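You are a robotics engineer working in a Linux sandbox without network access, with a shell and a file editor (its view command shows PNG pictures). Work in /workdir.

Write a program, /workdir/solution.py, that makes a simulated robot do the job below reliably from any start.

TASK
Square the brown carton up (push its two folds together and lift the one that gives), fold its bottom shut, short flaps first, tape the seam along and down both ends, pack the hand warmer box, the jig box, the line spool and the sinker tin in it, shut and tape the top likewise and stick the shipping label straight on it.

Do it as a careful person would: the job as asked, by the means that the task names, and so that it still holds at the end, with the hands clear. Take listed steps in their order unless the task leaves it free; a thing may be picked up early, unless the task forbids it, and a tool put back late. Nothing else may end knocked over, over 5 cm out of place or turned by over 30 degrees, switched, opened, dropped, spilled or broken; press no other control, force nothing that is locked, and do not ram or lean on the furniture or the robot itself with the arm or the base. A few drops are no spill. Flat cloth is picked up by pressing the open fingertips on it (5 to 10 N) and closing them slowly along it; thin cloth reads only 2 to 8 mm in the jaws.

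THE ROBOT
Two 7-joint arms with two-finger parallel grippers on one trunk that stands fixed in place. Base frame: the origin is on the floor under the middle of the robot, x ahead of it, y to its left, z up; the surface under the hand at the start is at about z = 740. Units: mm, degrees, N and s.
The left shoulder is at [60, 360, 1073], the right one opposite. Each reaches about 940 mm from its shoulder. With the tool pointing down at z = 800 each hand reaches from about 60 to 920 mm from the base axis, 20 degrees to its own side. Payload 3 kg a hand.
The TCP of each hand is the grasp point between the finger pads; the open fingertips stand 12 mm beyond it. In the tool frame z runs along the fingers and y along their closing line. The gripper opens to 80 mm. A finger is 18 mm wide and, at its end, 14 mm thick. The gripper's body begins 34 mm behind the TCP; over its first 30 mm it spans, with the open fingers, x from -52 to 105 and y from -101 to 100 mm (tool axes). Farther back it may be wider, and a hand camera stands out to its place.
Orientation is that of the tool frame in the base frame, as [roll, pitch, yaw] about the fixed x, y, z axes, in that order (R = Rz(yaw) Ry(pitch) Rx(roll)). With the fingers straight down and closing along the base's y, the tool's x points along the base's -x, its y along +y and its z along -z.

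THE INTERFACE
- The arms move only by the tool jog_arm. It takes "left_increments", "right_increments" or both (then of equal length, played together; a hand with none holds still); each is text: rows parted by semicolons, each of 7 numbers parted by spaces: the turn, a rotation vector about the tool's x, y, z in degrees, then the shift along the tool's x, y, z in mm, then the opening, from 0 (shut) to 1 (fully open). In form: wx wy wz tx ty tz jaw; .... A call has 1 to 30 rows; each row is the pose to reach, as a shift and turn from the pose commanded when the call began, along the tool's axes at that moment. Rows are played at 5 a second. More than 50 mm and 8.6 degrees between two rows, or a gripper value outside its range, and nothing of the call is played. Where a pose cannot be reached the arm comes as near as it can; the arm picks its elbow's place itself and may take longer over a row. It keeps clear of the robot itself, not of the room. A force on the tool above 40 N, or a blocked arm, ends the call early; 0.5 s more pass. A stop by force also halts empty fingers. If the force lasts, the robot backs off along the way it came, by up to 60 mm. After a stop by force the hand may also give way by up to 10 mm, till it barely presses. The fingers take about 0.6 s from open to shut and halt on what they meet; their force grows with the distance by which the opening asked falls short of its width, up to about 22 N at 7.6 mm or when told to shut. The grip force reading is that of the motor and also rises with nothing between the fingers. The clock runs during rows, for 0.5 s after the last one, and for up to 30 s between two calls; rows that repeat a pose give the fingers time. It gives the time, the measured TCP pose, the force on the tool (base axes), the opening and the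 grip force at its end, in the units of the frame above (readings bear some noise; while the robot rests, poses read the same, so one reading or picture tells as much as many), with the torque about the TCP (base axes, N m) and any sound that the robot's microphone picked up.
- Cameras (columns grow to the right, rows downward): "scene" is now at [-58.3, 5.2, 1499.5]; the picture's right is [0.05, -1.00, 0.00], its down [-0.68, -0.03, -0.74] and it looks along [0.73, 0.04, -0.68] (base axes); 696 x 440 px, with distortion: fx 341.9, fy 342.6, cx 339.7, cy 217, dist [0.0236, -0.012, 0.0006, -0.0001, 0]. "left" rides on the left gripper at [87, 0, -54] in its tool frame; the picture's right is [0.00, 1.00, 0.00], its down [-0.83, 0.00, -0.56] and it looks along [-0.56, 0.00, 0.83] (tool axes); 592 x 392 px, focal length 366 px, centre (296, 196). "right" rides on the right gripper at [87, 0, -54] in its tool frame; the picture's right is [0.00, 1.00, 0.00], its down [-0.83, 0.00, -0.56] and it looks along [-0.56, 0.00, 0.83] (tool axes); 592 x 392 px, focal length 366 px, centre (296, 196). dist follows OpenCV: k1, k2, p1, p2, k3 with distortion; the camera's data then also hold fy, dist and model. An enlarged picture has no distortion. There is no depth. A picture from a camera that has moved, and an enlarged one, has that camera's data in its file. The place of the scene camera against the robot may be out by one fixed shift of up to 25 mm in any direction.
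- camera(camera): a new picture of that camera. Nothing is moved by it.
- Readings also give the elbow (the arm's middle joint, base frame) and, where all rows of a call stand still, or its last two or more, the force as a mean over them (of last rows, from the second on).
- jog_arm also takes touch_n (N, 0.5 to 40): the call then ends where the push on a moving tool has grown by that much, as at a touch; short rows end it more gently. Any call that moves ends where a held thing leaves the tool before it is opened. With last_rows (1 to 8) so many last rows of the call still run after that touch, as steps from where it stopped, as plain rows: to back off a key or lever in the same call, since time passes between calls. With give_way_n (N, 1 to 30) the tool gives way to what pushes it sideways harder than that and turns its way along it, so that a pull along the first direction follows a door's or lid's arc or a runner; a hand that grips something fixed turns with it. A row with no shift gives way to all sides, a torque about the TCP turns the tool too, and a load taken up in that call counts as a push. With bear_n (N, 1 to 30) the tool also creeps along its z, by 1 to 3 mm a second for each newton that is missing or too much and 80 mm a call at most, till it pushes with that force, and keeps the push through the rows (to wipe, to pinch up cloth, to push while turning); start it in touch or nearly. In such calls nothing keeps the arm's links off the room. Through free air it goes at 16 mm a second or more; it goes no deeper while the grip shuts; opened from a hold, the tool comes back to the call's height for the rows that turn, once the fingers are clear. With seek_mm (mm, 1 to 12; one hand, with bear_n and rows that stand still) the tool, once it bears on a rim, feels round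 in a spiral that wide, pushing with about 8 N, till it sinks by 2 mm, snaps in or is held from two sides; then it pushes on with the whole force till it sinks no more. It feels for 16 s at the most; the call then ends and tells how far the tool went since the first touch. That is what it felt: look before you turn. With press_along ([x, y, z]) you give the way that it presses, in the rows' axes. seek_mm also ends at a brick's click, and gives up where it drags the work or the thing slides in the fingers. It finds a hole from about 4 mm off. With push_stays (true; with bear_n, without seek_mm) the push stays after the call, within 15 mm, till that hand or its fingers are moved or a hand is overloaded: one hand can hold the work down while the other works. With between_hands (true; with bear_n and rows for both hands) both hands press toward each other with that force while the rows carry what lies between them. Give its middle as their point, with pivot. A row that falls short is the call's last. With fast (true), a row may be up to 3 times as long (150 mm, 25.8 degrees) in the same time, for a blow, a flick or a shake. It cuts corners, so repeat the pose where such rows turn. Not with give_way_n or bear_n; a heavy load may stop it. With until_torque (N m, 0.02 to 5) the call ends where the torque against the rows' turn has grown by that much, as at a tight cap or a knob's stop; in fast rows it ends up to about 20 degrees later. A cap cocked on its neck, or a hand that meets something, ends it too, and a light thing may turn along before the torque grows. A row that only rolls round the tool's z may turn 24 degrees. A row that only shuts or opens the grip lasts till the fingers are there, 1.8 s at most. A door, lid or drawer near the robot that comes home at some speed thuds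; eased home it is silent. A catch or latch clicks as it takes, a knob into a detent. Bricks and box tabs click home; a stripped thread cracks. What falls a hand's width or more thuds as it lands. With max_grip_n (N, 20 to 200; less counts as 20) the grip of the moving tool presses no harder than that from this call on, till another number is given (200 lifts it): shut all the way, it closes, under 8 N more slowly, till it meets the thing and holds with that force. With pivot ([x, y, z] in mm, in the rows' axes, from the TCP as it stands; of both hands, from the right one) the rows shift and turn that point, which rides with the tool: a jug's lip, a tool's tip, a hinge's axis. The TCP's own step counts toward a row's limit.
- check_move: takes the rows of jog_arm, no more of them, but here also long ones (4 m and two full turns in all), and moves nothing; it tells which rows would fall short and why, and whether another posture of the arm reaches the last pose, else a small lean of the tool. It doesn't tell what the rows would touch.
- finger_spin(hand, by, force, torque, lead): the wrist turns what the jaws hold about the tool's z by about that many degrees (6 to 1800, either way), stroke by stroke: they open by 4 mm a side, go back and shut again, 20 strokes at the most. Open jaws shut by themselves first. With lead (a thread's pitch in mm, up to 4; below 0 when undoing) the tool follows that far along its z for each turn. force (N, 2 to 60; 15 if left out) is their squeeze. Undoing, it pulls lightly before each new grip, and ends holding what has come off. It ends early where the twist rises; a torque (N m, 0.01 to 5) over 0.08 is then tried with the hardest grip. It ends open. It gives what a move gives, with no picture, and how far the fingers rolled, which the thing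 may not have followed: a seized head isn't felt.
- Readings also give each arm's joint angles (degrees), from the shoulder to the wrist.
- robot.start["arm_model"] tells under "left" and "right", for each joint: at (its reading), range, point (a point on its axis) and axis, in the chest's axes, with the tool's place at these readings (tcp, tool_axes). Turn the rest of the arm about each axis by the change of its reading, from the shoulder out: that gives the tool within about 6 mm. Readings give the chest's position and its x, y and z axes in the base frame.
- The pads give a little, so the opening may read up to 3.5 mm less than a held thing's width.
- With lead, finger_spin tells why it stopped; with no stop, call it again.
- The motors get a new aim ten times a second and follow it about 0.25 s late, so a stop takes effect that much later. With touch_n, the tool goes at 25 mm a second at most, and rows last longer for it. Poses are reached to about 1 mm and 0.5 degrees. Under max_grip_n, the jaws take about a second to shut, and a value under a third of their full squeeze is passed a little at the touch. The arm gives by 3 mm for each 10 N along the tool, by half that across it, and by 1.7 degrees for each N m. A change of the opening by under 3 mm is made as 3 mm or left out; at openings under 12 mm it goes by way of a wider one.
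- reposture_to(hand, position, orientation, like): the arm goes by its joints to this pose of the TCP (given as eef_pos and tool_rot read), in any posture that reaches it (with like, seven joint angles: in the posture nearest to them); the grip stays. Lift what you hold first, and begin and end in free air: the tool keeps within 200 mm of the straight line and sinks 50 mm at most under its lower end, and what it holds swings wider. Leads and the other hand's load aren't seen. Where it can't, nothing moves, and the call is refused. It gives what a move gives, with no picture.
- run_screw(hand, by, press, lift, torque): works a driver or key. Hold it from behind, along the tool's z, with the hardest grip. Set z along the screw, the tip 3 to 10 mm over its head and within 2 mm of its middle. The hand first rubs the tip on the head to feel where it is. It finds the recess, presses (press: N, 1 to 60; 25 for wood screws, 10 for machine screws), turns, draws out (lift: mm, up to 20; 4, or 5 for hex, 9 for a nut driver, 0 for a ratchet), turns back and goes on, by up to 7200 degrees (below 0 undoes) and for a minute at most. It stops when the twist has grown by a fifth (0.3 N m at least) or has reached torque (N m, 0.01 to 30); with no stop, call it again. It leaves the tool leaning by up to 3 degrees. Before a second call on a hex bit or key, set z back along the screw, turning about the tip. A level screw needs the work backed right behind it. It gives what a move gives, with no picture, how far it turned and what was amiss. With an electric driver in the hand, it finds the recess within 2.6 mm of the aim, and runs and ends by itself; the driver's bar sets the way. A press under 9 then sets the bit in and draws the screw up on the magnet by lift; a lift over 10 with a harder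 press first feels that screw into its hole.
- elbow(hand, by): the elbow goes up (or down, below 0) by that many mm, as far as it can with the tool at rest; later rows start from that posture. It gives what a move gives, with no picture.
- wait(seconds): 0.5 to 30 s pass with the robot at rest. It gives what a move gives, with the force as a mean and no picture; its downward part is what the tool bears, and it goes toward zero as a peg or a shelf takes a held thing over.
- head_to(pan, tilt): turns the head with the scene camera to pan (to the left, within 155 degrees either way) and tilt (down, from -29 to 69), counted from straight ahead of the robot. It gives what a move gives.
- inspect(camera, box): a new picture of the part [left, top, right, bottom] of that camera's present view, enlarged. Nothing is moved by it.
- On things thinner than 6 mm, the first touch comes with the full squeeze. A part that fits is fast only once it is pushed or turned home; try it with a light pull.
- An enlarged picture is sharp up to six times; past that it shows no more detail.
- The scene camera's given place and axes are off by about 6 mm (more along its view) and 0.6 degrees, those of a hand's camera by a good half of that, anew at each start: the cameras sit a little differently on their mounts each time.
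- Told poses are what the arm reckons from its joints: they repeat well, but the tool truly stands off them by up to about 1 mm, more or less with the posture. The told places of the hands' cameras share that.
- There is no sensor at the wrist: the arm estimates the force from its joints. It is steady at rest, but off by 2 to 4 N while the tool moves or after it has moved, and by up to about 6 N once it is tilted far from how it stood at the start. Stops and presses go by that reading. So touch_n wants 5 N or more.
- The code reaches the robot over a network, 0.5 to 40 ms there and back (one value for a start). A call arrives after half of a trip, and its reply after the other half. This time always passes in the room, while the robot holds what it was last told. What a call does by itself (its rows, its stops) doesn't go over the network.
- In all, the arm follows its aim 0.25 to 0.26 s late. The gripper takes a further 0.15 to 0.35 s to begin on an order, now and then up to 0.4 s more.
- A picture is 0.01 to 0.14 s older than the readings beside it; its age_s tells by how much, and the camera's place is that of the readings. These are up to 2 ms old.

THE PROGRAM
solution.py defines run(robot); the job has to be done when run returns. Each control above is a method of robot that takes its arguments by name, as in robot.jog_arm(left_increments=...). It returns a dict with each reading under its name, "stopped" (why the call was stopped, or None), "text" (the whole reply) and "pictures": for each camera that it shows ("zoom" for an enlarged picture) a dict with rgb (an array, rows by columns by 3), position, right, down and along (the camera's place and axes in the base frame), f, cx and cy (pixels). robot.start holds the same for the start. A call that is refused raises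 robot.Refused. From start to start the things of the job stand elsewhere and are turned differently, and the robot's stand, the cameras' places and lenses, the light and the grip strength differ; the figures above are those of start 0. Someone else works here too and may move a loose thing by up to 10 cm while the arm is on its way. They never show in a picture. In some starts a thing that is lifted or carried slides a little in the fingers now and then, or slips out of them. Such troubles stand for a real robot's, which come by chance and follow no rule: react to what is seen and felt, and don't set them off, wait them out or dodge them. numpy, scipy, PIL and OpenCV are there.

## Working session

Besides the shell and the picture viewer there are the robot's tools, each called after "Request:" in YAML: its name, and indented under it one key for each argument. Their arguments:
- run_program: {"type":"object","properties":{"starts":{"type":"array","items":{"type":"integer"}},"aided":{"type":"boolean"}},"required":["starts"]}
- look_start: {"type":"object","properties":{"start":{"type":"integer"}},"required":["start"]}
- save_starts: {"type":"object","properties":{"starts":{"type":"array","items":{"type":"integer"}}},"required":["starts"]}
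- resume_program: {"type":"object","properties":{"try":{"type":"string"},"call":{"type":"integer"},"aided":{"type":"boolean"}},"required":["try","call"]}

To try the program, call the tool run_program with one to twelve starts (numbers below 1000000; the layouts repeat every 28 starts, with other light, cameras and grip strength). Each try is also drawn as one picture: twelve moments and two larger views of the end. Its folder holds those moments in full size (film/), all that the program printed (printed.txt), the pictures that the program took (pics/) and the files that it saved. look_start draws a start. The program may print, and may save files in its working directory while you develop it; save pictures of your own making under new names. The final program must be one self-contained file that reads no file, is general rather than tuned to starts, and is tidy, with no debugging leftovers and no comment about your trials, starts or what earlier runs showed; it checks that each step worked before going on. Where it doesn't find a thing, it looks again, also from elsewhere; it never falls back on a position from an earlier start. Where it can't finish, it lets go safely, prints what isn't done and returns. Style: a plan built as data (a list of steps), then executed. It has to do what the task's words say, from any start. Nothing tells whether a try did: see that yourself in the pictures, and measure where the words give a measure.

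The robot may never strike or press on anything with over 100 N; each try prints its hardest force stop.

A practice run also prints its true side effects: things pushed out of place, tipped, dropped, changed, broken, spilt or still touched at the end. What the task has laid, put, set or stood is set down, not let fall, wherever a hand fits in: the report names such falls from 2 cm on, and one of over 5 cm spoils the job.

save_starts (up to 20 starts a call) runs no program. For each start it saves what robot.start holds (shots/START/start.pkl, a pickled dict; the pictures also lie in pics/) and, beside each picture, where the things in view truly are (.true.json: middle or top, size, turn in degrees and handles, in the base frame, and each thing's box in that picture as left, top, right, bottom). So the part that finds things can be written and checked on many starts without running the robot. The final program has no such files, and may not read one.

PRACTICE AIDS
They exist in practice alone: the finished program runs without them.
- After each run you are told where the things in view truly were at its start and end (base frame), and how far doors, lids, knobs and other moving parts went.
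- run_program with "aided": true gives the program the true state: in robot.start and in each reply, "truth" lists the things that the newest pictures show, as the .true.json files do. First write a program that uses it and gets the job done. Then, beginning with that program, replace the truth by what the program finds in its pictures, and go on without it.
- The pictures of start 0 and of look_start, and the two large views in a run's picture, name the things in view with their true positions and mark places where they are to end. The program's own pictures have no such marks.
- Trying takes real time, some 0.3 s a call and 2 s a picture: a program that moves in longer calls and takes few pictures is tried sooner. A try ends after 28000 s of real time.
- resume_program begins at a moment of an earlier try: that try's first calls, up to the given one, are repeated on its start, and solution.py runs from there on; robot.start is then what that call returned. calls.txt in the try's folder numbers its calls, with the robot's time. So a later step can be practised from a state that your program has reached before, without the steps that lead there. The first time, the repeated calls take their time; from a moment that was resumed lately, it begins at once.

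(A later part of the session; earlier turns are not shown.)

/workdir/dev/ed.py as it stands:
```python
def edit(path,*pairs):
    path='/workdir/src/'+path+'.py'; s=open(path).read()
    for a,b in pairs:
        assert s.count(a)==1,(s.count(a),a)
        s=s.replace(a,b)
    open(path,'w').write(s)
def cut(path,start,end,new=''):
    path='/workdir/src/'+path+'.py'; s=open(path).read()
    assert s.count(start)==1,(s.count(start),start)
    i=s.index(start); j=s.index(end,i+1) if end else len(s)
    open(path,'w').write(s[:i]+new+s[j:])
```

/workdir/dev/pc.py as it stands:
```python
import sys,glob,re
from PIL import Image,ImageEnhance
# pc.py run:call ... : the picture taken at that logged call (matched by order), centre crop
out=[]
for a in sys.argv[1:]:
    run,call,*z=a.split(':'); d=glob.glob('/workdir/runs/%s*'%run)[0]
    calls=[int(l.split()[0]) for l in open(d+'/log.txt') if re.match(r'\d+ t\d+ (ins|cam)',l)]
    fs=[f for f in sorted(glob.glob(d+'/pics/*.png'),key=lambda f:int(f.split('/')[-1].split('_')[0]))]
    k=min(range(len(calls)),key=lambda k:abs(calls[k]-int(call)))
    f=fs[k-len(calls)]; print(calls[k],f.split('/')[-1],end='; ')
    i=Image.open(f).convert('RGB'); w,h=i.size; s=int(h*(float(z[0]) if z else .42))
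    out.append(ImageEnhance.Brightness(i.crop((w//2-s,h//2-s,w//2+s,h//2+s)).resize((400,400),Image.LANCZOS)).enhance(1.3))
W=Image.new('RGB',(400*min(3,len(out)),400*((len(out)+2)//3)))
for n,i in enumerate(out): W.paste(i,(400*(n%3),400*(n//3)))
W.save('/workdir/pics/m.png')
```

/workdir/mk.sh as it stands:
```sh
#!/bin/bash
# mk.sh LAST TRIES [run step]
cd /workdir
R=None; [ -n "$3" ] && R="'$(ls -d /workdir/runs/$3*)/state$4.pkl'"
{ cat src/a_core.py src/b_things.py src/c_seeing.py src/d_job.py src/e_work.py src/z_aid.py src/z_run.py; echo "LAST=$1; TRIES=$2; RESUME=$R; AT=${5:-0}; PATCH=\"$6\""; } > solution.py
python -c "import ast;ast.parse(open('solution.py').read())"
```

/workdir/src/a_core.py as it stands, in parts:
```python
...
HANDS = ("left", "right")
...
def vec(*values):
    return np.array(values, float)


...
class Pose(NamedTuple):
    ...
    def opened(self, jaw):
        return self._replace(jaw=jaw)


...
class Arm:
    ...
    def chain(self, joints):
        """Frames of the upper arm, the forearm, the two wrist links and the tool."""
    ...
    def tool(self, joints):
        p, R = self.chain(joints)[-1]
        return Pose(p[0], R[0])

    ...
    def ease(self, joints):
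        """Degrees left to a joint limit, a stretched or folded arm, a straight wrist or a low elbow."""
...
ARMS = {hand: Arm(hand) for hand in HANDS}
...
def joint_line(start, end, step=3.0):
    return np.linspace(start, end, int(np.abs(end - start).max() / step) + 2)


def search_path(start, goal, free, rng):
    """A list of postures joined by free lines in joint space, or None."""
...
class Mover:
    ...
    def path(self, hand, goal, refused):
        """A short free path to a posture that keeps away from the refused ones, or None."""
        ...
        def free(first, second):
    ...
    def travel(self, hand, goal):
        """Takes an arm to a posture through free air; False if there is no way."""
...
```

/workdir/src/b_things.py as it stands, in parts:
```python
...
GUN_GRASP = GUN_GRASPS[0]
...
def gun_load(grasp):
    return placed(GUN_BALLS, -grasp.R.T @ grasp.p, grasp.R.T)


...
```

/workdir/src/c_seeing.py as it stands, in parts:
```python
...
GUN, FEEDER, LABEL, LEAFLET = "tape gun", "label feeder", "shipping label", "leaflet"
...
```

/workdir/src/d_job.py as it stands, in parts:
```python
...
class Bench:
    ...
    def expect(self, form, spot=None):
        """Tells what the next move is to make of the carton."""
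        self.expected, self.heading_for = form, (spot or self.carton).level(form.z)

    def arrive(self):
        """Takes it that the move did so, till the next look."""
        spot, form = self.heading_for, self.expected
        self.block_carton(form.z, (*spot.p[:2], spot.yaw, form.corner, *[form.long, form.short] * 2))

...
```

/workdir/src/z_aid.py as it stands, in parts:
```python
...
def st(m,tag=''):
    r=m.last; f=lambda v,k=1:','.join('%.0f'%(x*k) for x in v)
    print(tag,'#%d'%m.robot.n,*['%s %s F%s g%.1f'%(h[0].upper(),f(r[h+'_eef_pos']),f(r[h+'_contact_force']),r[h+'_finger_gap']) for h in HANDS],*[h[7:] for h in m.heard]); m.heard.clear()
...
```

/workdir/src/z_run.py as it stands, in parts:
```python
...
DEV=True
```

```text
truly, parts that move: brown carton back bottom flap turns from 90 (shut) to 0 (open) degrees: 0 at the start, -2.9 to 90.3 on the way, 90 at the end; brown carton front bottom flap turns from 90 (shut) to 0 (open) degrees: 0 at the start, 0 to 90.3 on the way, 90 at the end; brown carton left bottom flap turns from 90 (shut) to 0 (open) degrees: 0 at the start, 0 to 141.6 on the way, 89.7 at the end; brown carton back wall turns from 90 (shut) to 0 (open) degrees: 178 at the start, 45 to 178 on the way, 90.5 at the end; brown carton left wall turns from 90 (shut) to 0 (open) degrees: 2 at the start, 2 to 135.1 on the way, 89.5 at the end; brown carton back top flap turns from 90 (shut) to 0 (open) degrees: 0 at the start, -86.9 to 90.3 on the way, 90.1 at the end; brown carton left top flap turns from 90 (shut) to 0 (open) degrees: 0 at the start, -80.3 to 138.2 on the way, 90 at the end; brown carton front top flap turns from 90 (shut) to 0 (open) degrees: 0 at the start, -85.9 to 90.3 on the way, 90.3 at the end
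0@0; 1@31 [620. -60.] 120; 2@31; 3@128; 4@149; 5@169; drift 2 -0.8 0.4 -0.4 0.3 -0.8 -0.8 0.1 -8.0 -0.1 cccoff -2/49 -2/49 6@182 snap; 7@252; 8@279; 9@300; 10@318; 11@334; 12@364; 13@392; 14@421; 15@451; 16@469; drift 1 -0.9 0.9 -0.2 0.3 -0.9 -0.5 -0.4 -6.6 -0.2 ccccoff -2/48 -2/48 17@482 snap; label [ 6.7  1.3 -0.2  7. ] 0.71 0.01 stuck (array([1.3, 0.1]), np.float64(0.3)) 18@553; 19@599;

start 63: the program ran to its end; ended at 1038 s after 593 calls; force stops 0; side effects: hand warmer box was let fall 2 cm into its place; jig box was let fall 2 cm into its place; line spool was let fall 3 cm into its place; picture: runs/085_start63/film.png
truly, at the start (base frame, mm): brown carton middle [700.0, -175.0, 742.0], turned -90.0 degrees; hand warmer box middle [740.0, -1.0, 757.0], turned -17.0 degrees; brown carton inside top [655.0, -175.0, 818.0], turned -90.0 degrees; jig box middle [606.0, 30.0, 753.0], turned -114.0 degrees; line spool middle [702.0, 122.0, 752.0], turned -131.0 degrees; sinker tin middle [656.0, 227.0, 754.0], turned 165.0 degrees; shipping label middle [845.0, 104.0, 815.0], turned -96.0 degrees; brown carton front bottom flap middle [611.0, -175.0, 742.0], turned to 0.0 degrees (shut 90.0, open 0.0); brown carton back bottom flap middle [611.0, -325.0, 751.0], turned to 0.0 degrees (shut 90.0, open 0.0); brown carton left bottom flap middle [615.0, -150.0, 748.0], turned to 0.0 degrees (shut 90.0, open 0.0); brown carton right bottom flap middle [615.0, -350.0, 744.0], turned to -0.0 degrees (shut 90.0, open 0.0); brown carton left wall middle [700.0, -150.0, 748.0], turned to 2.0 degrees (shut 90.0, open 0.0); brown carton back wall middle [700.0, -325.0, 751.0], turned to 178.0 degrees (shut 90.0, open 0.0); brown carton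 left top flap middle [785.0, -150.0, 748.0], turned to 0.0 degrees (shut 90.0, open 0.0); brown carton front top flap middle [789.0, -175.0, 742.0], turned to 0.0 degrees (shut 90.0, open 0.0); brown carton back top flap middle [789.0, -325.0, 751.0], turned to 0.0 degrees (shut 90.0, open 0.0)
truly, at the end (base frame, mm): brown carton middle [712.0, -19.0, 792.0], turned -61.0 degrees; shipping label middle [672.0, -40.0, 845.0], turned -152.0 degrees
truly, parts that move: brown carton front bottom flap turns from 90 (shut) to 0 (open) degrees: 0 at the start, 0 to 90.3 on the way, 90 at the end; brown carton back bottom flap turns from 90 (shut) to 0 (open) degrees: 0 at the start, -2.9 to 90.3 on the way, 90 at the end; brown carton left bottom flap turns from 90 (shut) to 0 (open) degrees: 0 at the start, 0 to 139.9 on the way, 89.7 at the end; brown carton right bottom flap turns from 90 (shut) to 0 (open) degrees: -0 at the start, -0 to 140.2 on the way, 89.7 at the end; brown carton left wall turns from 90 (shut) to 0 (open) degrees: 2 at the start, 2 to 135.1 on the way, 89.7 at the end; brown carton back wall turns from 90 (shut) to 0 (open) degrees: 178 at the start, 45 to 178 on the way, 90.3 at the end; brown carton left top flap turns from 90 (shut) to 0 (open) degrees: 0 at the start, -80.4 to 138.6 on the way, 90 at the end; brown carton front top flap turns from 90 (shut) to 0 (open) degrees: 0 at the start, -84 to 90.3 on the way, 90.3 at the end
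0@0; 1@32 [630. -60.] 120; 2@32; 3@110; 4@131; 5@151; drift 2 0.1 -1.6 0.1 0.0 -0.3 -0.4 -0.1 -7.1 -0.2 ccccoff -2/48 -3/47 6@164 snap; 7@235; 8@262; 9@283; 10@301; 11@317; 12@349; 13@377; 14@406; 15@438; 16@456; drift 2 0.2 -1.1 -1.0 -0.0 -0.1 -0.4 0.0 -7.3 0.1 coff -2/48 -2/47 17@472 snap snap, rip; label [ 8.9 -1.  -0.2 -9.7] 0.69 0.01 stuck (array([0.8, 2.5]), np.float64(-0.1)) 18@539; 19@591;

start 64: the program ran to its end; ended at 1157 s after 659 calls; force stops 0; side effects: sinker tin was let fall 3 cm into its place; picture: runs/085_start64/film.png
truly, at the start (base frame, mm): hand warmer box middle [679.0, -59.0, 757.0], turned 100.0 degrees; brown carton inside top [605.0, -275.0, 818.0], turned -90.0 degrees; jig box middle [522.0, -41.0, 753.0], turned -115.0 degrees; line spool middle [749.0, 35.0, 752.0], turned -80.0 degrees; sinker tin middle [522.0, 67.0, 754.0], turned -108.0 degrees; shipping label middle [796.0, -90.0, 815.0], turned -93.0 degrees; brown carton back bottom flap middle [561.0, -425.0, 751.0], turned to 0.0 degrees (shut 90.0, open 0.0); brown carton front bottom flap middle [561.0, -275.0, 742.0], turned to 0.0 degrees (shut 90.0, open 0.0); brown carton left bottom flap middle [565.0, -250.0, 748.0], turned to 0.0 degrees (shut 90.0, open 0.0); brown carton back wall middle [650.0, -425.0, 751.0], turned to 178.0 degrees (shut 90.0, open 0.0); brown carton left wall middle [650.0, -250.0, 748.0], turned to 2.0 degrees (shut 90.0, open 0.0); brown carton back top flap middle [739.0, -425.0, 751.0], turned to 0.0 degrees (shut 90.0, open 0.0); brown carton left top flap middle [735.0, -250.0, 748.0], turned to 0.0 degrees (shut 90.0, open 0.0); brown carton front top flap middle [739.0, -275.0, 742.0], turned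 to 0.0 degrees (shut 90.0, open 0.0); blue tape gun middle [663.0, -638.0, 769.0], turned 6.0 degrees
truly, at the end (base frame, mm): brown carton middle [673.0, 87.0, 792.0], turned -112.0 degrees; shipping label middle [629.0, 107.0, 845.0], turned 159.0 degrees; brown carton left top flap middle [625.0, 174.0, 839.0], turned to 89.9 degrees (shut 90.0, open 0.0); brown carton back top flap middle [565.0, 129.0, 843.0], turned to 90.0 degrees (shut 90.0, open 0.0)
truly, parts that move: brown carton back bottom flap turns from 90 (shut) to 0 (open) degrees: 0 at the start, -2.9 to 90.3 on the way, 90 at the end; brown carton front bottom flap turns from 90 (shut) to 0 (open) degrees: 0 at the start, 0 to 90.3 on the way, 90 at the end; brown carton left bottom flap turns from 90 (shut) to 0 (open) degrees: 0 at the start, 0 to 139.6 on the way, 89.7 at the end; brown carton back wall turns from 90 (shut) to 0 (open) degrees: 178 at the start, 45 to 178 on the way, 90.3 at the end; brown carton left wall turns from 90 (shut) to 0 (open) degrees: 2 at the start, 2 to 135.1 on the way, 89.7 at the end; brown carton back top flap turns from 90 (shut) to 0 (open) degrees: 0 at the start, -86.8 to 90.3 on the way, 90 at the end; brown carton left top flap turns from 90 (shut) to 0 (open) degrees: 0 at the start, -79.9 to 138.6 on the way, 89.9 at the end; brown carton front top flap turns from 90 (shut) to 0 (open) degrees: 0 at the start, -85.9 to 90.3 on the way, 90.2 at the end
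0@0; 1@29 [590. -60.] 118; 2@29; 3@140; 4@161; 5@181; drift 2 -1.0 -0.6 0.2 -0.1 -1.6 -2.0 -1.8 -9.9 -1.8 cccoff 0/48 -0/48 6@194 snap; 7@264; 8@291; 9@312; 10@328; 11@342; 12@374; 13@404; 14@433; 15@464; 16@486; drift 2 -1.0 0.1 -0.2 -0.1 -1.9 -1.9 -1.7 -9.2 -1.9 cccoff 0/47 0/49 17@499 snap; label [ 9.5 -1.9 -0.1  5.9] 0.74 0.01 stuck (array([0.2, 3. ]), np.float64(0.8)) 18@571; 19@658;

start 65: the program ran to its end; ended at 1011 s after 582 calls; force stops 0; side effects: hand warmer box was let fall 2 cm into its place; line spool was let fall 3 cm into its place; sinker tin was let fall 3 cm into its place; picture: runs/085_start65/film.png
truly, at the start (base frame, mm): brown carton middle [650.0, -175.0, 742.0], turned -90.0 degrees; hand warmer box middle [673.0, 60.0, 757.0], turned -105.0 degrees; brown carton inside top [605.0, -175.0, 818.0], turned -90.0 degrees; jig box middle [550.0, 235.0, 753.0], turned 85.0 degrees; line spool middle [562.0, 113.0, 752.0], turned 64.0 degrees; sinker tin middle [751.0, 188.0, 754.0], turned -66.0 degrees; shipping label middle [809.0, 31.0, 815.0], turned -112.0 degrees; brown carton back wall middle [650.0, -325.0, 751.0], turned to 178.0 degrees (shut 90.0, open 0.0); brown carton back bottom flap middle [561.0, -325.0, 751.0], turned to 0.0 degrees (shut 90.0, open 0.0); label feeder middle [833.0, 22.0, 777.0], turned -112.0 degrees; brown carton back top flap middle [739.0, -325.0, 751.0], turned to 0.0 degrees (shut 90.0, open 0.0); brown carton left wall middle [650.0, -150.0, 748.0], turned to 2.0 degrees (shut 90.0, open 0.0); brown carton front bottom flap middle [561.0, -175.0, 742.0], turned to 0.0 degrees (shut 90.0, open 0.0); brown carton left bottom flap middle [565.0, -150.0, 748.0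], turned to 0.0 degrees (shut 90.0, open 0.0); brown carton front top flap middle [739.0, -175.0, 742.0], turned to 0.0 degrees (shut 90.0, open 0.0); brown carton left top flap middle [735.0, -150.0, 748.0], turned to 0.0 degrees (shut 90.0, open 0.0)
truly, at the end (base frame, mm): brown carton middle [659.0, -23.0, 792.0], turned -62.0 degrees; shipping label middle [619.0, -40.0, 845.0], turned -153.0 degrees
truly, parts that move: brown carton back wall turns from 90 (shut) to 0 (open) degrees: 178 at the start, 45 to 178 on the way, 90.4 at the end; brown carton back bottom flap turns from 90 (shut) to 0 (open) degrees: 0 at the start, -2.8 to 90.3 on the way, 90 at the end; brown carton back top flap turns from 90 (shut) to 0 (open) degrees: 0 at the start, -87.2 to 90.3 on the way, 90.1 at the end; brown carton left wall turns from 90 (shut) to 0 (open) degrees: 2 at the start, 2 to 135.1 on the way, 89.6 at the end; brown carton front bottom flap turns from 90 (shut) to 0 (open) degrees: 0 at the start, 0 to 90.3 on the way, 90 at the end; brown carton left bottom flap turns from 90 (shut) to 0 (open) degrees: 0 at the start, 0 to 141.3 on the way, 89.7 at the end; brown carton front top flap turns from 90 (shut) to 0 (open) degrees: 0 at the start, -85.7 to 90.3 on the way, 90.3 at the end; brown carton left top flap turns from 90 (shut) to 0 (open) degrees: 0 at the start, -79.7 to 138.6 on the way, 90 at the end
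0@0; 1@31 [590. -60.] 118; 2@31; 3@106; 4@127; 5@147; drift 2 -0.5 -2.1 -1.1 -0.1 -1.6 -2.6 -1.9 -8.9 -3.9 ccccoff -1/47 -2/47 6@160 snap; 7@233; 8@260; 9@281; 10@298; 11@312; 12@342; 13@372; 14@400; 15@430; 16@451; drift 2 -2.0 -1.5 -1.4 0.1 -1.8 -2.0 -2.0 -9.4 -3.5 ccccoff -1/47 -2/47 17@464 snap; label [11.2  2.7 -0.6  4.4] 0.74 0.0 stuck (array([0. , 5.8]), np.float64(-0.1)) 18@536; 19@581;

start 66: the program ran to its end; ended at 1114 s after 644 calls; force stops 0; side effects: hand warmer box was let fall 3 cm into its place; picture: runs/085_start66/film.png
truly, at the start (base frame, mm): brown carton middle [650.0, -125.0, 742.0], turned -90.0 degrees; hand warmer box middle [586.0, 55.0, 757.0], turned -170.0 degrees; brown carton inside top [605.0, -125.0, 818.0], turned -90.0 degrees; jig box middle [756.0, 296.0, 753.0], turned 80.0 degrees; line spool middle [704.0, 166.0, 752.0], turned 14.0 degrees; sinker tin middle [532.0, 143.0, 754.0], turned 32.0 degrees; shipping label middle [792.0, 116.0, 815.0], turned -82.0 degrees; brown carton back wall middle [650.0, -275.0, 751.0], turned to 178.0 degrees (shut 90.0, open 0.0); brown carton back bottom flap middle [561.0, -275.0, 751.0], turned to 0.0 degrees (shut 90.0, open 0.0); brown carton right bottom flap middle [565.0, -300.0, 744.0], turned to -0.0 degrees (shut 90.0, open 0.0); brown carton back top flap middle [739.0, -275.0, 751.0], turned to 0.0 degrees (shut 90.0, open 0.0); brown carton front bottom flap middle [561.0, -125.0, 742.0], turned to 0.0 degrees (shut 90.0, open 0.0); brown carton left wall middle [650.0, -100.0, 748.0], turned to 2.0 degrees (shut 90.0, open 0.0); brown carton left bottom flap middle [565.0, -100.0, 748.0], turned to 0.0 degrees (shut 90.0, open 0.0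); brown carton front top flap middle [739.0, -125.0, 742.0], turned to 0.0 degrees (shut 90.0, open 0.0); brown carton left top flap middle [735.0, -100.0, 748.0], turned to 0.0 degrees (shut 90.0, open 0.0)
truly, at the end (base frame, mm): brown carton middle [672.0, -55.0, 792.0], turned -70.0 degrees; shipping label middle [629.0, -70.0, 845.0], turned -161.0 degrees
truly, parts that move: brown carton back wall turns from 90 (shut) to 0 (open) degrees: 178 at the start, 45 to 178 on the way, 90.3 at the end; brown carton back bottom flap turns from 90 (shut) to 0 (open) degrees: 0 at the start, -2.8 to 90.3 on the way, 90 at the end; brown carton right bottom flap turns from 90 (shut) to 0 (open) degrees: -0 at the start, -0 to 139.3 on the way, 89.7 at the end; brown carton back top flap turns from 90 (shut) to 0 (open) degrees: 0 at the start, -87.3 to 90.3 on the way, 90.1 at the end; brown carton front bottom flap turns from 90 (shut) to 0 (open) degrees: 0 at the start, 0 to 90.3 on the way, 90 at the end; brown carton left wall turns from 90 (shut) to 0 (open) degrees: 2 at the start, 2 to 135.1 on the way, 89.7 at the end; brown carton left bottom flap turns from 90 (shut) to 0 (open) degrees: 0 at the start, 0 to 141.4 on the way, 89.7 at the end; brown carton front top flap turns from 90 (shut) to 0 (open) degrees: 0 at the start, -85.4 to 90.3 on the way, 90.3 at the end
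0@0; 1@31 [590. -60.] 118; square the carton up: the fingers missed the line spool
   at #77
2@31; 3@127; 4@148; 5@168; drift 3 -1.1 0.5 -0.0 0.1 -1.3 -1.6 -1.2 -8.0 -0.5 cccoff -0/48 -2/48 6@181 snap; 7@252; 8@279; 9@300; 10@317; 11@331; 12@365; rests 4750/0.94/0.00 3481/0.95/0.00 13@395; 14@439; 15@471; 16@489; drift 1 -0.8 0.2 0.1 -0.0 -1.4 -1.9 -1.5 -9.0 -0.5 cccoff -1/47 -2/48 17@502 snap; label [ 6.5  1.  -0.2  9.1] 0.72 0.0 stuck (array([0.5, 0.8]), np.float64(0.0)) 18@575; 19@643;

start 67: the program ran to its end; ended at 1107 s after 639 calls; force stops 0; side effects: hand warmer box was let fall 3 cm into its place; jig box was let fall 2 cm into its place; line spool was let fall 3 cm into its place; sinker tin was let fall 2 cm into its place; picture: runs/085_start67/film.png
truly, at the start (base frame, mm): brown carton middle [700.0, -275.0, 742.0], turned -90.0 degrees; hand warmer box middle [611.0, 73.0, 757.0], turned 1.0 degrees; brown carton inside top [655.0, -275.0, 818.0], turned -90.0 degrees; jig box middle [726.0, -76.0, 753.0], turned 175.0 degrees; line spool middle [584.0, -88.0, 752.0], turned 121.0 degrees; sinker tin middle [700.0, 13.0, 754.0], turned -162.0 degrees; shipping label middle [831.0, 5.0, 815.0], turned -95.0 degrees; brown carton back bottom flap middle [611.0, -425.0, 751.0], turned to 0.0 degrees (shut 90.0, open 0.0); brown carton front bottom flap middle [611.0, -275.0, 742.0], turned to 0.0 degrees (shut 90.0, open 0.0); brown carton left bottom flap middle [615.0, -250.0, 748.0], turned to 0.0 degrees (shut 90.0, open 0.0); brown carton right bottom flap middle [615.0, -450.0, 744.0], turned to -0.0 degrees (shut 90.0, open 0.0); brown carton back wall middle [700.0, -425.0, 751.0], turned to 178.0 degrees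 (shut 90.0, open 0.0); brown carton left wall middle [700.0, -250.0, 748.0], turned to 2.0 degrees (shut 90.0, open 0.0); label feeder middle [856.0, 3.0, 777.0], turned -95.0 degrees; brown carton back top flap middle [789.0, -425.0, 751.0], turned to 0.0 degrees (shut 90.0, open 0.0); brown carton left top flap middle [785.0, -250.0, 748.0], turned to 0.0 degrees (shut 90.0, open 0.0)
truly, at the end (base frame, mm): brown carton middle [700.0, -146.0, 792.0], turned -81.0 degrees; shipping label middle [653.0, -153.0, 845.0], turned -171.0 degrees
truly, parts that move: brown carton back bottom flap turns from 90 (shut) to 0 (open) degrees: 0 at the start, -2.9 to 90.3 on the way, 90 at the end; brown carton front bottom flap turns from 90 (shut) to 0 (open) degrees: 0 at the start, 0 to 90.3 on the way, 90 at the end; brown carton left bottom flap turns from 90 (shut) to 0 (open) degrees: 0 at the start, 0 to 140.3 on the way, 89.7 at the end; brown carton right bottom flap turns from 90 (shut) to 0 (open) degrees: -0 at the start, -0 to 146.5 on the way, 89.7 at the end; brown carton back wall turns from 90 (shut) to 0 (open) degrees: 178 at the start, 45 to 178 on the way, 90.5 at the end; brown carton left wall turns from 90 (shut) to 0 (open) degrees: 2 at the start, 2 to 135.1 on the way, 89.5 at the end; brown carton back top flap turns from 90 (shut) to 0 (open) degrees: 0 at the start, -86.7 to 90.3 on the way, 90 at the end; brown carton left top flap turns from 90 (shut) to 0 (open) degrees: 0 at the start, -80.3 to 138.7 on the way, 89.9 at the end
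0@0; 1@31 [630. -60.] 120; 2@31; 3@143; 4@164; 5@184; drift 4 -0.9 1.2 -0.4 -0.0 -1.7 -1.8 -1.6 -9.3 -1.2 cccoff 1/47 0/48 6@197 snap; 7@267; 8@294; 9@315; 10@333; 11@348; 12@379; 13@407; 14@435; 15@465; 16@482; drift 3 -0.2 climb -1.7 -0.0 -0.2 -1.8 -1.9 -2.1 -9.8 -1.1 cccoff 0/48 -0/48 17@495 rip snap; label [ 6.4 -2.5 -0.5  9.1] 0.68 0.0 stuck (array([-1.2,  2.3]), np.float64(-0.4)) 18@570; 19@638;
```

```bash
cd /workdir; cat dev/lg.sh; dev/lg.sh 085_start60 498 582 | cut -c1-210
```

```text
#!/bin/bash
# lg.sh run from to : compact log
awk -v a=$2 -v b=$3 '/^[0-9]/{n=$1} n>=a&&n<=b' /workdir/runs/$1*/log.txt | grep -v "^# sat \|^[0-9]* t[0-9]* \(rep\|ins\|cam\)\|${4:-^# SEEN}" | sed 's/ q[-0-9,]*//g; s/ t[0-9]* jog//; s/(the readings.*//; s/ | $//' | cut -c1-170
499 r4 | L 466,383,1198 F0,-2,2 g80 R 782,-612,807 F1,0,-3 g22
500 r4 | L 466,383,1198 F1,-2,2 g80 R 782,-612,907 F1,2,-2 g22
501 l4 r4 | L 466,383,1199 F2,-1,-0 g48 R 782,-613,907 F0,2,-2 g22
# TROUBLE stopped (right hand): the held thing left the tool; the commanded pose is now the measured one
# MOVED blue tape gun 790.0 -557.0 769.0 85.0
506 r4 | L 594,-4,949 F1,-2,2 g48 R 767,-562,887 F-0,2,2 g40
# fit 107327 0.92 0.000
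#   C 628 -62 121 90 54 91 58 91 err [-0.1 -0.1] -0.2 in=628,-61,748/-59
524 r4 | L 466,382,1198 F1,-2,2 g48 R 720,-574,1051 F1,0,1 g48
528 r5 | L 466,382,1198 F1,-1,1 g48 R 804,-606,818 F0,0,3 g48
530 r1 | L 466,382,1198 F2,-0,2 g48 R 804,-606,778 F1,0,6 g48
531 r4 | L 466,382,1198 F2,-0,2 g48 R 804,-606,780 F0,-1,7 g27
533 r4 | L 467,382,1198 F0,-1,1 g48 R 804,-606,806 F2,0,-2 g22
534 r4 | L 466,382,1198 F0,-1,2 g48 R 805,-606,907 F0,1,-2 g22
537 r5 | L 466,382,1198 F0,-2,2 g48 R 782,-612,807 F1,0,-1 g22
538 r1 | L 467,382,1198 F0,-2,1 g48 R 781,-614,779 F0,-1,1 g22 | stopped in row 1 (right hand): the force on the tool changed by as much as was asked; the commanded pose 
539 r4 | L 466,382,1198 F0,-2,1 g48 R 782,-612,779 F0,-1,3 g48
# MOVED blue tape gun 813.0 -572.0 769.0 32.0
540 r3 | L 467,382,1198 F0,-2,2 g48 R 782,-612,819 F0,-0,0 g48
541 r3 | L 466,382,1198 F2,-0,1 g48 R 784,-611,949 F1,-1,3 g48
545 r5 | L 467,382,1198 F1,-1,2 g48 R 784,-613,817 F1,-0,0 g48
547 r1 | L 466,382,1198 F1,-1,2 g48 R 784,-613,777 F0,2,3 g48
548 r4 | L 466,382,1198 F1,-1,2 g48 R 784,-612,777 F0,2,3 g22
550 r4 | L 466,382,1198 F0,-1,2 g48 R 784,-612,806 F1,1,-2 g22
551 r4 | L 467,382,1198 F2,-0,2 g48 R 784,-613,906 F1,-1,-2 g22
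# TROUBLE stopped (right hand): the held thing left the tool; the commanded pose is now the measured one
558 r4 | L 594,-4,950 F1,-0,2 g48 R 847,-395,1042 F0,-2,3 g40
# MOVED blue tape gun 925.0 -452.0 789.0 126.0
# fit 107323 0.92 0.000
#   C 628 -62 121 90 54 94 58 93 err [-0.  -0.3] -0.3 in=628,-61,748/-59
# TROUBLE the tape gun lies where the hand can't get at it
# fit 107403 0.92 0.000
#   C 628 -62 121 90 54 94 57 93 err [-0.4 -0.2] -0.4 in=628,-61,748/-59
# TROUBLE the tape gun lies where the hand can't get at it
```

View /workdir/runs/085_start60/film.png

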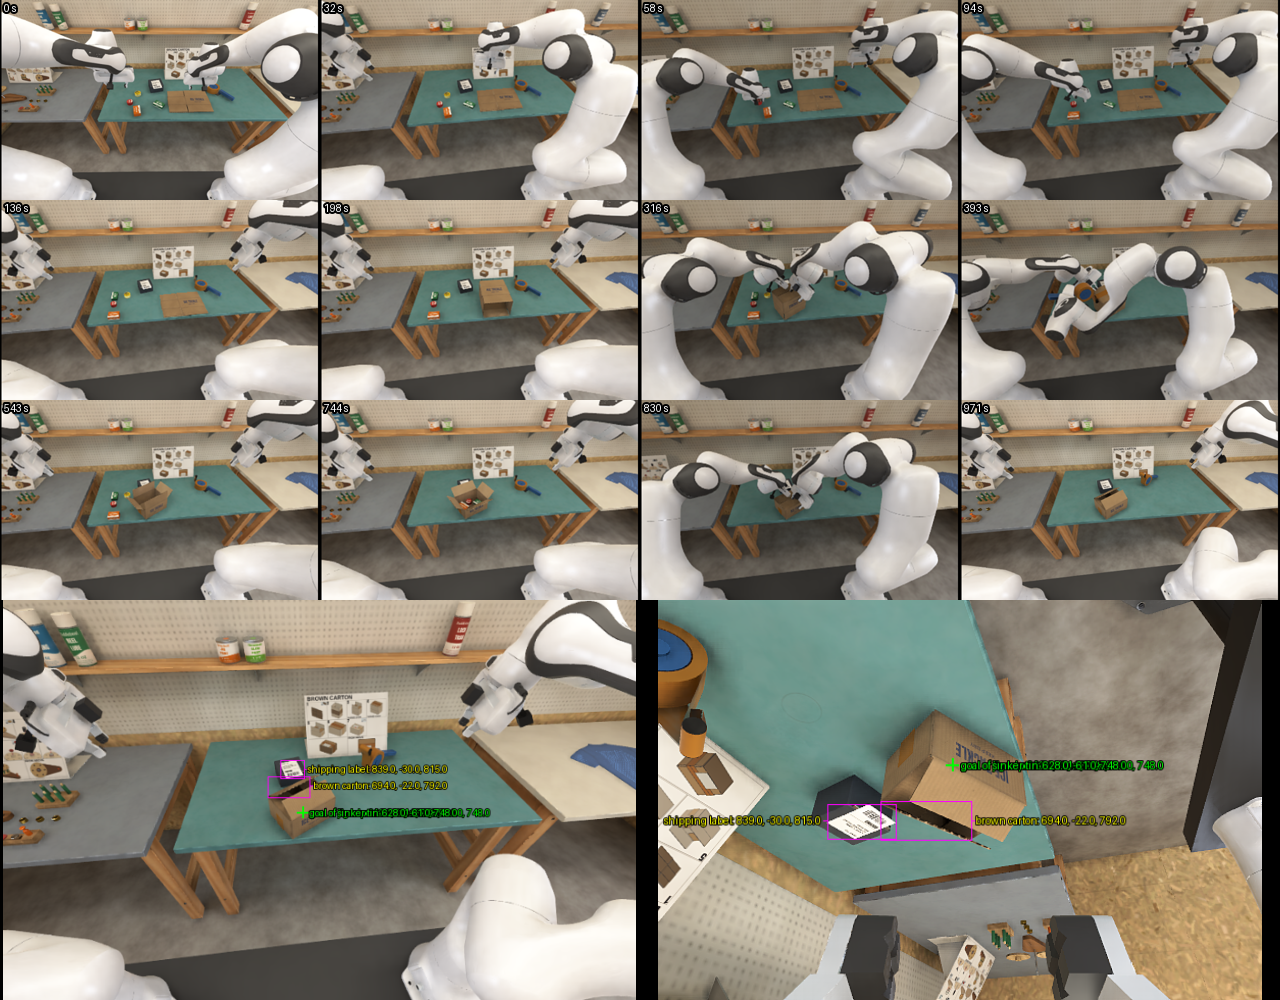

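```bash
cd /workdir; awk '/^[0-9]/{n=$1} n>=551&&n<=576' runs/085_start60/log.txt | cut -c1-200; python dev/pc.py 085_start60:566:.5 085_start60:571:.5 085_start60:574:.5
```

```text
551 t926 jog r4 q-6,45,-22,84,59,48,88 | L 467,382,1198 F2,-0,2 g48 R 784,-613,906 F1,-1,-2 g22 | 
552 t929 rep l q11,-6,2,124,8,52,-54 d0 | L 591,224,1095 F2,-2,-0 g48 R 785,-613,907 F1,1,-2 g22 | 
553 t930 rep l q17,20,17,116,3,30,-29 d0 | L 595,-5,950 F1,-0,2 g48 R 784,-612,907 F-0,1,-1 g22 | 
554 t932 rep r q-16,43,-4,87,25,38,88 d1 | L 594,-4,950 F1,-1,1 g48 R 776,-589,875 F-2,0,-2 g22 | 
555 t933 rep r q-26,42,14,91,-10,28,88 d3 | L 594,-4,950 F2,-1,1 g48 R 806,-535,903 F0,1,-4 g22 | 
556 t935 rep r q-36,40,33,94,-44,18,88 d0 | L 594,-4,950 F1,-1,2 g48 R 839,-442,982 F1,0,-3 g22 | 
557 t936 rep r q-52,47,58,93,-84,15,76 d15 | L 593,-6,950 F1,-0,1 g48 R 846,-396,1043 F0,-1,3 g0 | stopped (right hand): the held thing left the tool; the commanded pose is now the measured one
# TROUBLE stopped (right hand): the held thing left the tool; the commanded pose is now the measured one
558 t938 jog r4 q-46,43,48,94,-68,15,78 | L 594,-4,950 F1,-0,2 g48 R 847,-395,1042 F0,-2,3 g40 | 
# MOVED blue tape gun 925.0 -452.0 789.0 126.0
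559 t940 rep l q14,-6,-1,124,6,52,-53 d5 | L 590,221,1098 F1,-1,1 g48 R 847,-395,1042 F1,-1,3 g40 | 
560 t943 rep l q12,-33,-19,133,10,73,-77 d1 | L 466,383,1198 F2,-2,1 g48 R 846,-395,1042 F3,0,3 g40 | 
561 t944 rep r q-32,25,30,102,-49,31,37 d1 | L 466,382,1199 F1,-1,0 g48 R 788,-435,1041 F3,2,1 g40 | 
562 t946 rep r q-19,7,12,111,-30,46,-4 d1 | L 466,382,1199 F1,-1,2 g48 R 694,-486,1108 F-1,2,1 g40 | 
563 t948 rep r q-5,-11,-7,119,-11,61,-45 d2 | L 466,382,1199 F2,-1,2 g48 R 577,-499,1170 F2,0,1 g40 | 
564 t949 rep r q8,-29,-25,128,8,77,-86 d1 | L 467,382,1199 F1,-2,2 g48 R 466,-463,1199 F0,2,1 g40 | 
565 t0 ins {'camera': 'scene', 'box': [236, 144, 430, 293]} |  | 2.97 times; it has an f, cx and cy of its own
566 t0 ins {'camera': 'left', 'box': [119, 67, 474, 340]} |  | 1.44 times; it has an f, cx and cy of its own
567 t0 ins {'camera': 'right', 'box': [102, 48, 474, 334]} |  | 1.37 times; it has an f, cx and cy of its own
# fit 107323 0.92 0.000
#   C 628 -62 121 90 54 94 58 93 err [-0.  -0.3] -0.3 in=628,-61,748/-59
568 t0 ins {'camera': 'scene', 'box': [203, 94, 519, 336]} |  | 1.83 times; it has an f, cx and cy of its own
# SEEN shipping label [-2.1 -0.3  0. ] -0.6
# SEEN shipping label [-1.5  0.1  0. ] -0.5
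569 t0 ins {'camera': 'scene', 'box': [203, 94, 519, 336]} |  | 1.83 times; it has an f, cx and cy of its own
570 t952 rep r q7,7,-28,98,16,73,-55 d2 | L 466,383,1199 F1,-1,0 g48 R 650,-519,1163 F-1,1,1 g40 | 
571 t954 rep r q7,43,-31,69,24,68,-23 d0 | L 466,382,1198 F2,-2,2 g48 R 806,-521,1022 F-1,2,2 g40 | 
572 t0 cam {'camera': 'right'} |  | taken
573 t955 rep r q-9,40,2,68,-3,66,19 d0 | L 466,382,1198 F-0,-1,1 g48 R 818,-462,1023 F1,-1,-0 g40 | 
574 t0 cam {'camera': 'right'} |  | taken
# SEEN tape gun [ 37.4  30.1 -20. ] -32.7
# TROUBLE the tape gun lies where the hand can't get at it
575 t960 rep r q23,-8,-26,97,-14,74,-18 d1 | L 466,382,1198 F1,-0,1 g48 R 623,-442,1304 F0,1,2 g40 | 
576 t963 rep r q54,-56,-53,127,-25,82,-56 d2 | L 466,382,1198 F1,0,2 g48 R 466,-462,1198 F0,1,2 g40 | 
566 617_zoom.png; 572 623_right.png; 574 625_right.png; 
```

View /workdir/pics/m.png

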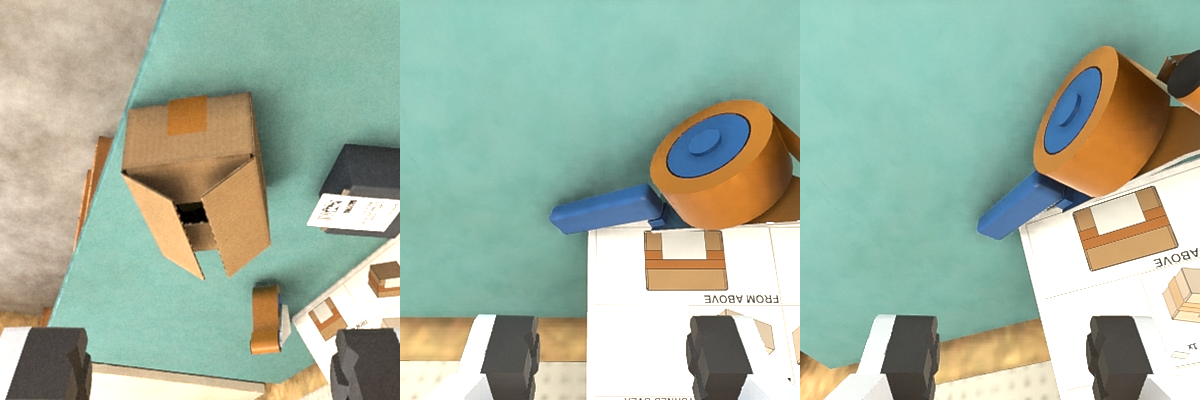

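```bash
cd /workdir; cat dev/st.py; cat > dev/swing.py <<'E'
import sys,glob,re,numpy as np
src=''.join(open('/workdir/src/%s.py'%n).read() for n in ('a_core','b_things','c_seeing','d_job','e_work')); DEV=False
exec(src)
for d in sorted(sum((glob.glob('/workdir/runs/%s_*'%r) for r in sys.argv[1:]),[])):
    seq=[];out=[];q=None
    for l in open(d+'/log.txt'):
        m=re.match(r'(\d+) t\d+ (rep|jog) (.*?) \| L .* g(\d+) R .* g(\d+)',l)
        if not m: continue
        qs=re.search(r'r\d* q([-\d,]+)',m[3])
        if not qs: continue
        nq=vec(*map(float,qs[1].split(',')))
        if m[2]=='rep' and int(m[5]) in(21,22,23):
            if not seq: seq=[q]
            seq.append(nq)
        elif seq:
            J=np.vstack([joint_line(a,b) for a,b in zip(seq,seq[1:])]); p,R=ARMS['right'].chain(J)[-1]
            c=p+R@(-GUN_GRASP.R.T@GUN_GRASP.p+GUN_GRASP.R.T@vec(20,0,0))
            out.append('[x%d,%d: %d..%d y%d..%d z%d]'%(c[0,0],c[-1,0],c[:,0].min(),c[:,0].max(),c[:,1].min(),c[:,1].max(),c[:,2].max())); seq=[]
        q=nq
    print(d[-2:],*out[:4])
E
python dev/swing.py 085
```

```text
import sys,glob; sys.path.insert(0,'/workdir')
exec(open('/workdir/solution.py').read())
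class Fake:
    Refused=Exception
    def __init__(s,start): s.start=start; s.now={}
    def say(s,*a): pass
def load(run,k):
    S=undump(pickle.load(open(glob.glob('/workdir/runs/%s*/state%d.pkl'%(run,k))[0],'rb')))
    st=pickle.load(open('/workdir/shots/6/start.pkl','rb')); st['pictures']=S['pics']
    job=Job(Fake(st)); job.__dict__.update(S['job']); job.mover.obstacles=S['obs']; job.eyes.errors=S['err']
    return job
def pic(f):
    import json; from PIL import Image
    d=json.load(open(f[:-4]+'.json')); d['rgb']=np.array(Image.open(f).convert('RGB')); return d
56 [x845,778: 778..868 y-594..-228 z1020] [x557,847: 557..850 y-584..210 z1325] [x844,780: 773..844 y-587..-230 z948] [x571,848: 523..850 y-588..166 z1245]
57 [x762,725: 725..799 y-575..-226 z1012] [x526,768: 526..780 y-575..131 z1240] [x768,731: 731..798 y-559..-238 z946] [x538,770: 538..808 y-564..133 z1184]
58 [x784,725: 725..815 y-511..-231 z1012] [x537,784: 304..801 y-521..110 z1221] [x781,728: 728..888 y-523..-241 z1068] [x535,787: 442..801 y-508..136 z1039]
59 [x812,734: 734..832 y-577..-224 z1014] [x532,815: 463..861 y-544..191 z1136] [x813,734: 734..823 y-548..-238 z945] [x536,814: 440..828 y-557..142 z1049]
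60 [x821,730: 686..821 y-556..-225 z1015] [x530,825: 530..904 y-552..133 z1251] [x825,777: 777..825 y-562..-521 z899] [x797,825: 797..825 y-559..-499 z900]
61 [x812,732: 732..843 y-675..-222 z1020] [x529,811: 529..879 y-685..198 z1125] [x815,753: 753..844 y-676..-237 z946] [x549,817: 547..874 y-678..153 z1043]
62 [x764,762: 762..764 y-500..-451 z901] [x756,720: 720..789 y-501..-224 z1017] [x523,768: 440..795 y-452..159 z1201] [x766,712: 712..782 y-454..-239 z942]
63 [x736,736: 689..751 y-691..-228 z1352] [x537,735: 431..848 y-604..125 z1064] [x735,737: 676..808 y-694..-229 z1450] [x549,738: 494..792 y-595..177 z1024]
64 [x687,679: 624..689 y-716..-221 z1336] [x497,683: 497..717 y-632..127 z1315] [x686,674: 652..783 y-718..-211 z1445] [x497,691: 447..707 y-635..127 z1025]
65 [x682,684: 672..758 y-538..-221 z1020] [x500,682: 500..712 y-539..178 z1171] [x683,687: 673..749 y-543..-238 z1028] [x502,683: 502..819 y-539..128 z1167]
66 [x701,682: 667..782 y-637..-235 z1426] [x501,706: 501..749 y-521..178 z1082] [x710,683: 674..769 y-638..-251 z1416] [x515,704: 330..724 y-519..170 z1026]
67 [x740,730: 664..740 y-620..-221 z1017] [x533,736: 422..812 y-617..121 z1384] [x740,731: 731..839 y-620..-231 z1011] [x538,738: 500..786 y-625..178 z1172]
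```

```bash
cd /workdir; python - <<'E'
import sys; sys.path.insert(0,'dev')
from ed import edit,cut
cut('a_core',"        def length(way):\n","    def travel(self",'''        if room[1, -2] < -12:
            return None
        ways = [ends] if free(start, goal) else [search_path(start, goal, free, self.rng) for _ in range(4)]
        way = min((way for way in ways if way is not None), key=lambda way: self.toll(hand, way), default=None)
        return way if way is None or self.load[hand] is None else self.straightened(hand, way, free)

    def toll(self, hand, way):
        """How long a path is, and how far it swings a load out of the straight line or lifts it."""
        joints = np.linspace(way[:-1], way[1:], 7, axis=1).reshape(-1, 7)
        p, R = ARMS[hand].chain(joints)[-1]
        length = 3.3 * np.abs(np.diff(joints, axis=0)).max(1).sum() + np.linalg.norm(np.diff(p, axis=0), axis=1).sum()
        if self.load[hand] is None:
            return length
        load = p + R @ self.load[hand][:, :3].mean(0)
        line = np.linspace(load[0], load[-1], 60)
        aside = np.linalg.norm(load[:, None, :2] - line[:, :2], axis=2).min(1)
        stray = np.hypot(np.maximum(aside - 20, 0), np.maximum(load[:, 2] - line[:, 2].max(), 0))
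        return length + 5 * (stray.max() + stray.mean()) - 10 * min(ARMS[hand].ease(way[1:-1]).min(initial=5), 5)

    def straightened(self, hand, way, free):
        """Bends a path, by small random changes, so that it carries its load low and straight."""
        way = np.vstack([way[0], *(joint_line(a, b, 35)[1:] for a, b in zip(way, way[1:]))])
        toll, places = self.toll(hand, way), np.arange(len(way))
        for _ in range(150 * (len(way) - 2)):
            bump = np.exp(-((places - self.rng.uniform(0, len(way) - 1)) / self.rng.uniform(0.5, len(way) / 2)) ** 2)
            bump[[0, -1]] = 0
            bent = way + np.outer(bump, self.rng.normal(0, self.rng.uniform(1, 9), 7))
            if self.toll(hand, bent) < toll - 3 and all(map(free, bent, bent[1:])):
                way, toll = bent, self.toll(hand, bent)
        return way

''')
E
./mk.sh 99 8; cat > dev/sw2.py <<'E'
import sys,re,time; sys.path.insert(0,'/workdir/dev')
exec(open('/workdir/dev/st.py').read())
for run in sys.argv[1:]:
    d=glob.glob('/workdir/runs/%s*'%run)[0]
    seq=[];q={};step=0;out=[]
    for l in open(d+'/log.txt'):
        if l.startswith('# STEP'): step=int(l.split()[2])
        m=re.match(r'(\d+) t\d+ (rep|jog) (.*?) \| L .* g(\d+) R .* g(\d+)',l)
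        if not m: continue
        old=dict(q)
        for h in HANDS:
            qs=re.search(h[0]+r'\d* q([-\d,]+)',m[3])
            if qs: q[h]=vec(*map(float,qs[1].split(',')))
        if m[2]=='rep' and m[3][0]=='l' and not seq: continue
        if m[2]=='rep' and int(m[5]) in(21,22,23):
            if not seq: seq=[old['right']]; lq=q['left']
            seq.append(q['right'])
        elif seq:
            job=load(run,step); mv=job.mover; mv.obstacles.pop(GUN,None); mv.load['right']=gun_load(GUN_GRASP); mv.aim['right']=mv.aim['right'].opened(0.0)
            if seq[0][0]!=seq[0][0] or ARMS['right'].tool(seq[0]).p[1]>-100: job.expect(job.form._replace(long=90,short=90)); job.arrive()
            mv.last=dict(mv.last); mv.last['right_joint angles']=seq[0]; mv.last['left_joint angles']=lq
            def ext(seq):
                J=np.vstack([joint_line(a,b) for a,b in zip(seq,seq[1:])]); p,R=ARMS['right'].chain(J)[-1]
                c=p+R@mv.load['right'][:,:3].mean(0)
                return 'x%d..%d y%d..%d z%d n%d e%d'%(c[:,0].min(),c[:,0].max(),c[:,1].min(),c[:,1].max(),c[:,2].max(),len(seq)-1,ARMS['right'].ease(np.array(seq)).min())
            t=time.time(); w=mv.path('right',seq[-1],[])
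            print(run[-2:],step,ext(seq),'->',w is not None and ext(w),'%.1fs'%(time.time()-t), (seq[-1]-seq[0]).astype(int)); seq=[]
E
OMP_NUM_THREADS=1 python dev/sw2.py 085_start58 085_start60 085_start63 085_start66
```

```text
58 6 x718..822 y-527..-219 z1023 n5 e24 -> x718..778 y-527..-219 z1023 n6 e24 0.9s [ -68   21  105   14 -174  -18  -35]
58 6 x303..800 y-538..126 z1226 n5 e31 -> x448..778 y-538..126 z1057 n9 e31 2.2s [ -4  -5 -85 -12 177 -39  18]
58 17 x722..893 y-540..-230 z1085 n5 e21 -> x722..778 y-540..-230 z961 n7 e18 0.9s [ -65   28  100   13 -190  -18  -26]
58 17 x439..800 y-525..150 z1049 n5 e12 -> x492..784 y-525..121 z968 n7 e16 1.5s [ -2 -19 -86 -14 189 -47  15]
60 6 x700..817 y-573..-214 z1027 n5 e15 -> x723..817 y-573..-214 z1027 n6 e23 0.5s [ -57   11  101   31 -165  -28  -39]
60 6 x521..907 y-570..147 z1253 n6 e18 -> x427..820 y-570..123 z1022 n9 e28 2.1s [ -5   7 -90 -32 175 -27  18]
60 17 x779..821 y-579..-538 z898 n1 e30 -> x779..821 y-579..-538 z898 n2 e30 0.1s [-19  -1  28   5 -39  -8  -1]
60 17 x807..820 y-577..-516 z904 n2 e17 -> x807..820 y-577..-549 z904 n2 e17 0.1s [ 39 -14 -55  21  51 -11  29]
60 17 x807..842 y-575..-408 z942 n3 e25 -> x823..842 y-575..-408 z942 n3 e25 0.1s [ -30   -5   55   10 -103  -30    0]
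63 6 x674..745 y-695..-217 z1341 n5 e23 -> x693..757 y-609..-217 z1041 n7 e8 1.5s [-159  107  200    0  -29   -5  200]
63 6 x419..837 y-615..137 z1055 n6 e29 -> x427..721 y-615..130 z1070 n8 e10 2.2s [ -85   12   -8    0   40  -52 -222]
63 17 x663..801 y-698..-218 z1436 n5 e21 -> x652..735 y-605..-218 z997 n7 e21 1.3s [-154  115  192   -1  -44   -6  213]
63 17 x480..775 y-606..187 z1019 n5 e28 -> x493..724 y-606..173 z988 n8 e25 1.4s [ -87   -2   -6    2   51  -60 -223]
66 6 x654..770 y-644..-223 z1414 n5 e13 -> x666..701 y-535..-223 z1029 n8 e6 1.5s [-161  111  198    2  -35   -7  225]
66 6 x493..759 y-535..189 z1096 n6 e13 -> x447..695 y-535..133 z1039 n11 e30 3.1s [  5 -16 -94   6 188 -58  16]
66 17 x659..767 y-644..-239 z1404 n6 e24 -> x636..700 y-533..-239 z984 n8 e24 1.5s [-158  111  190    3  -54   -5  243]
66 17 x327..722 y-533..187 z1027 n6 e30 -> x422..700 y-533..131 z1007 n8 e30 2.8s [  4 -28 -93   9 199 -64  12]
```

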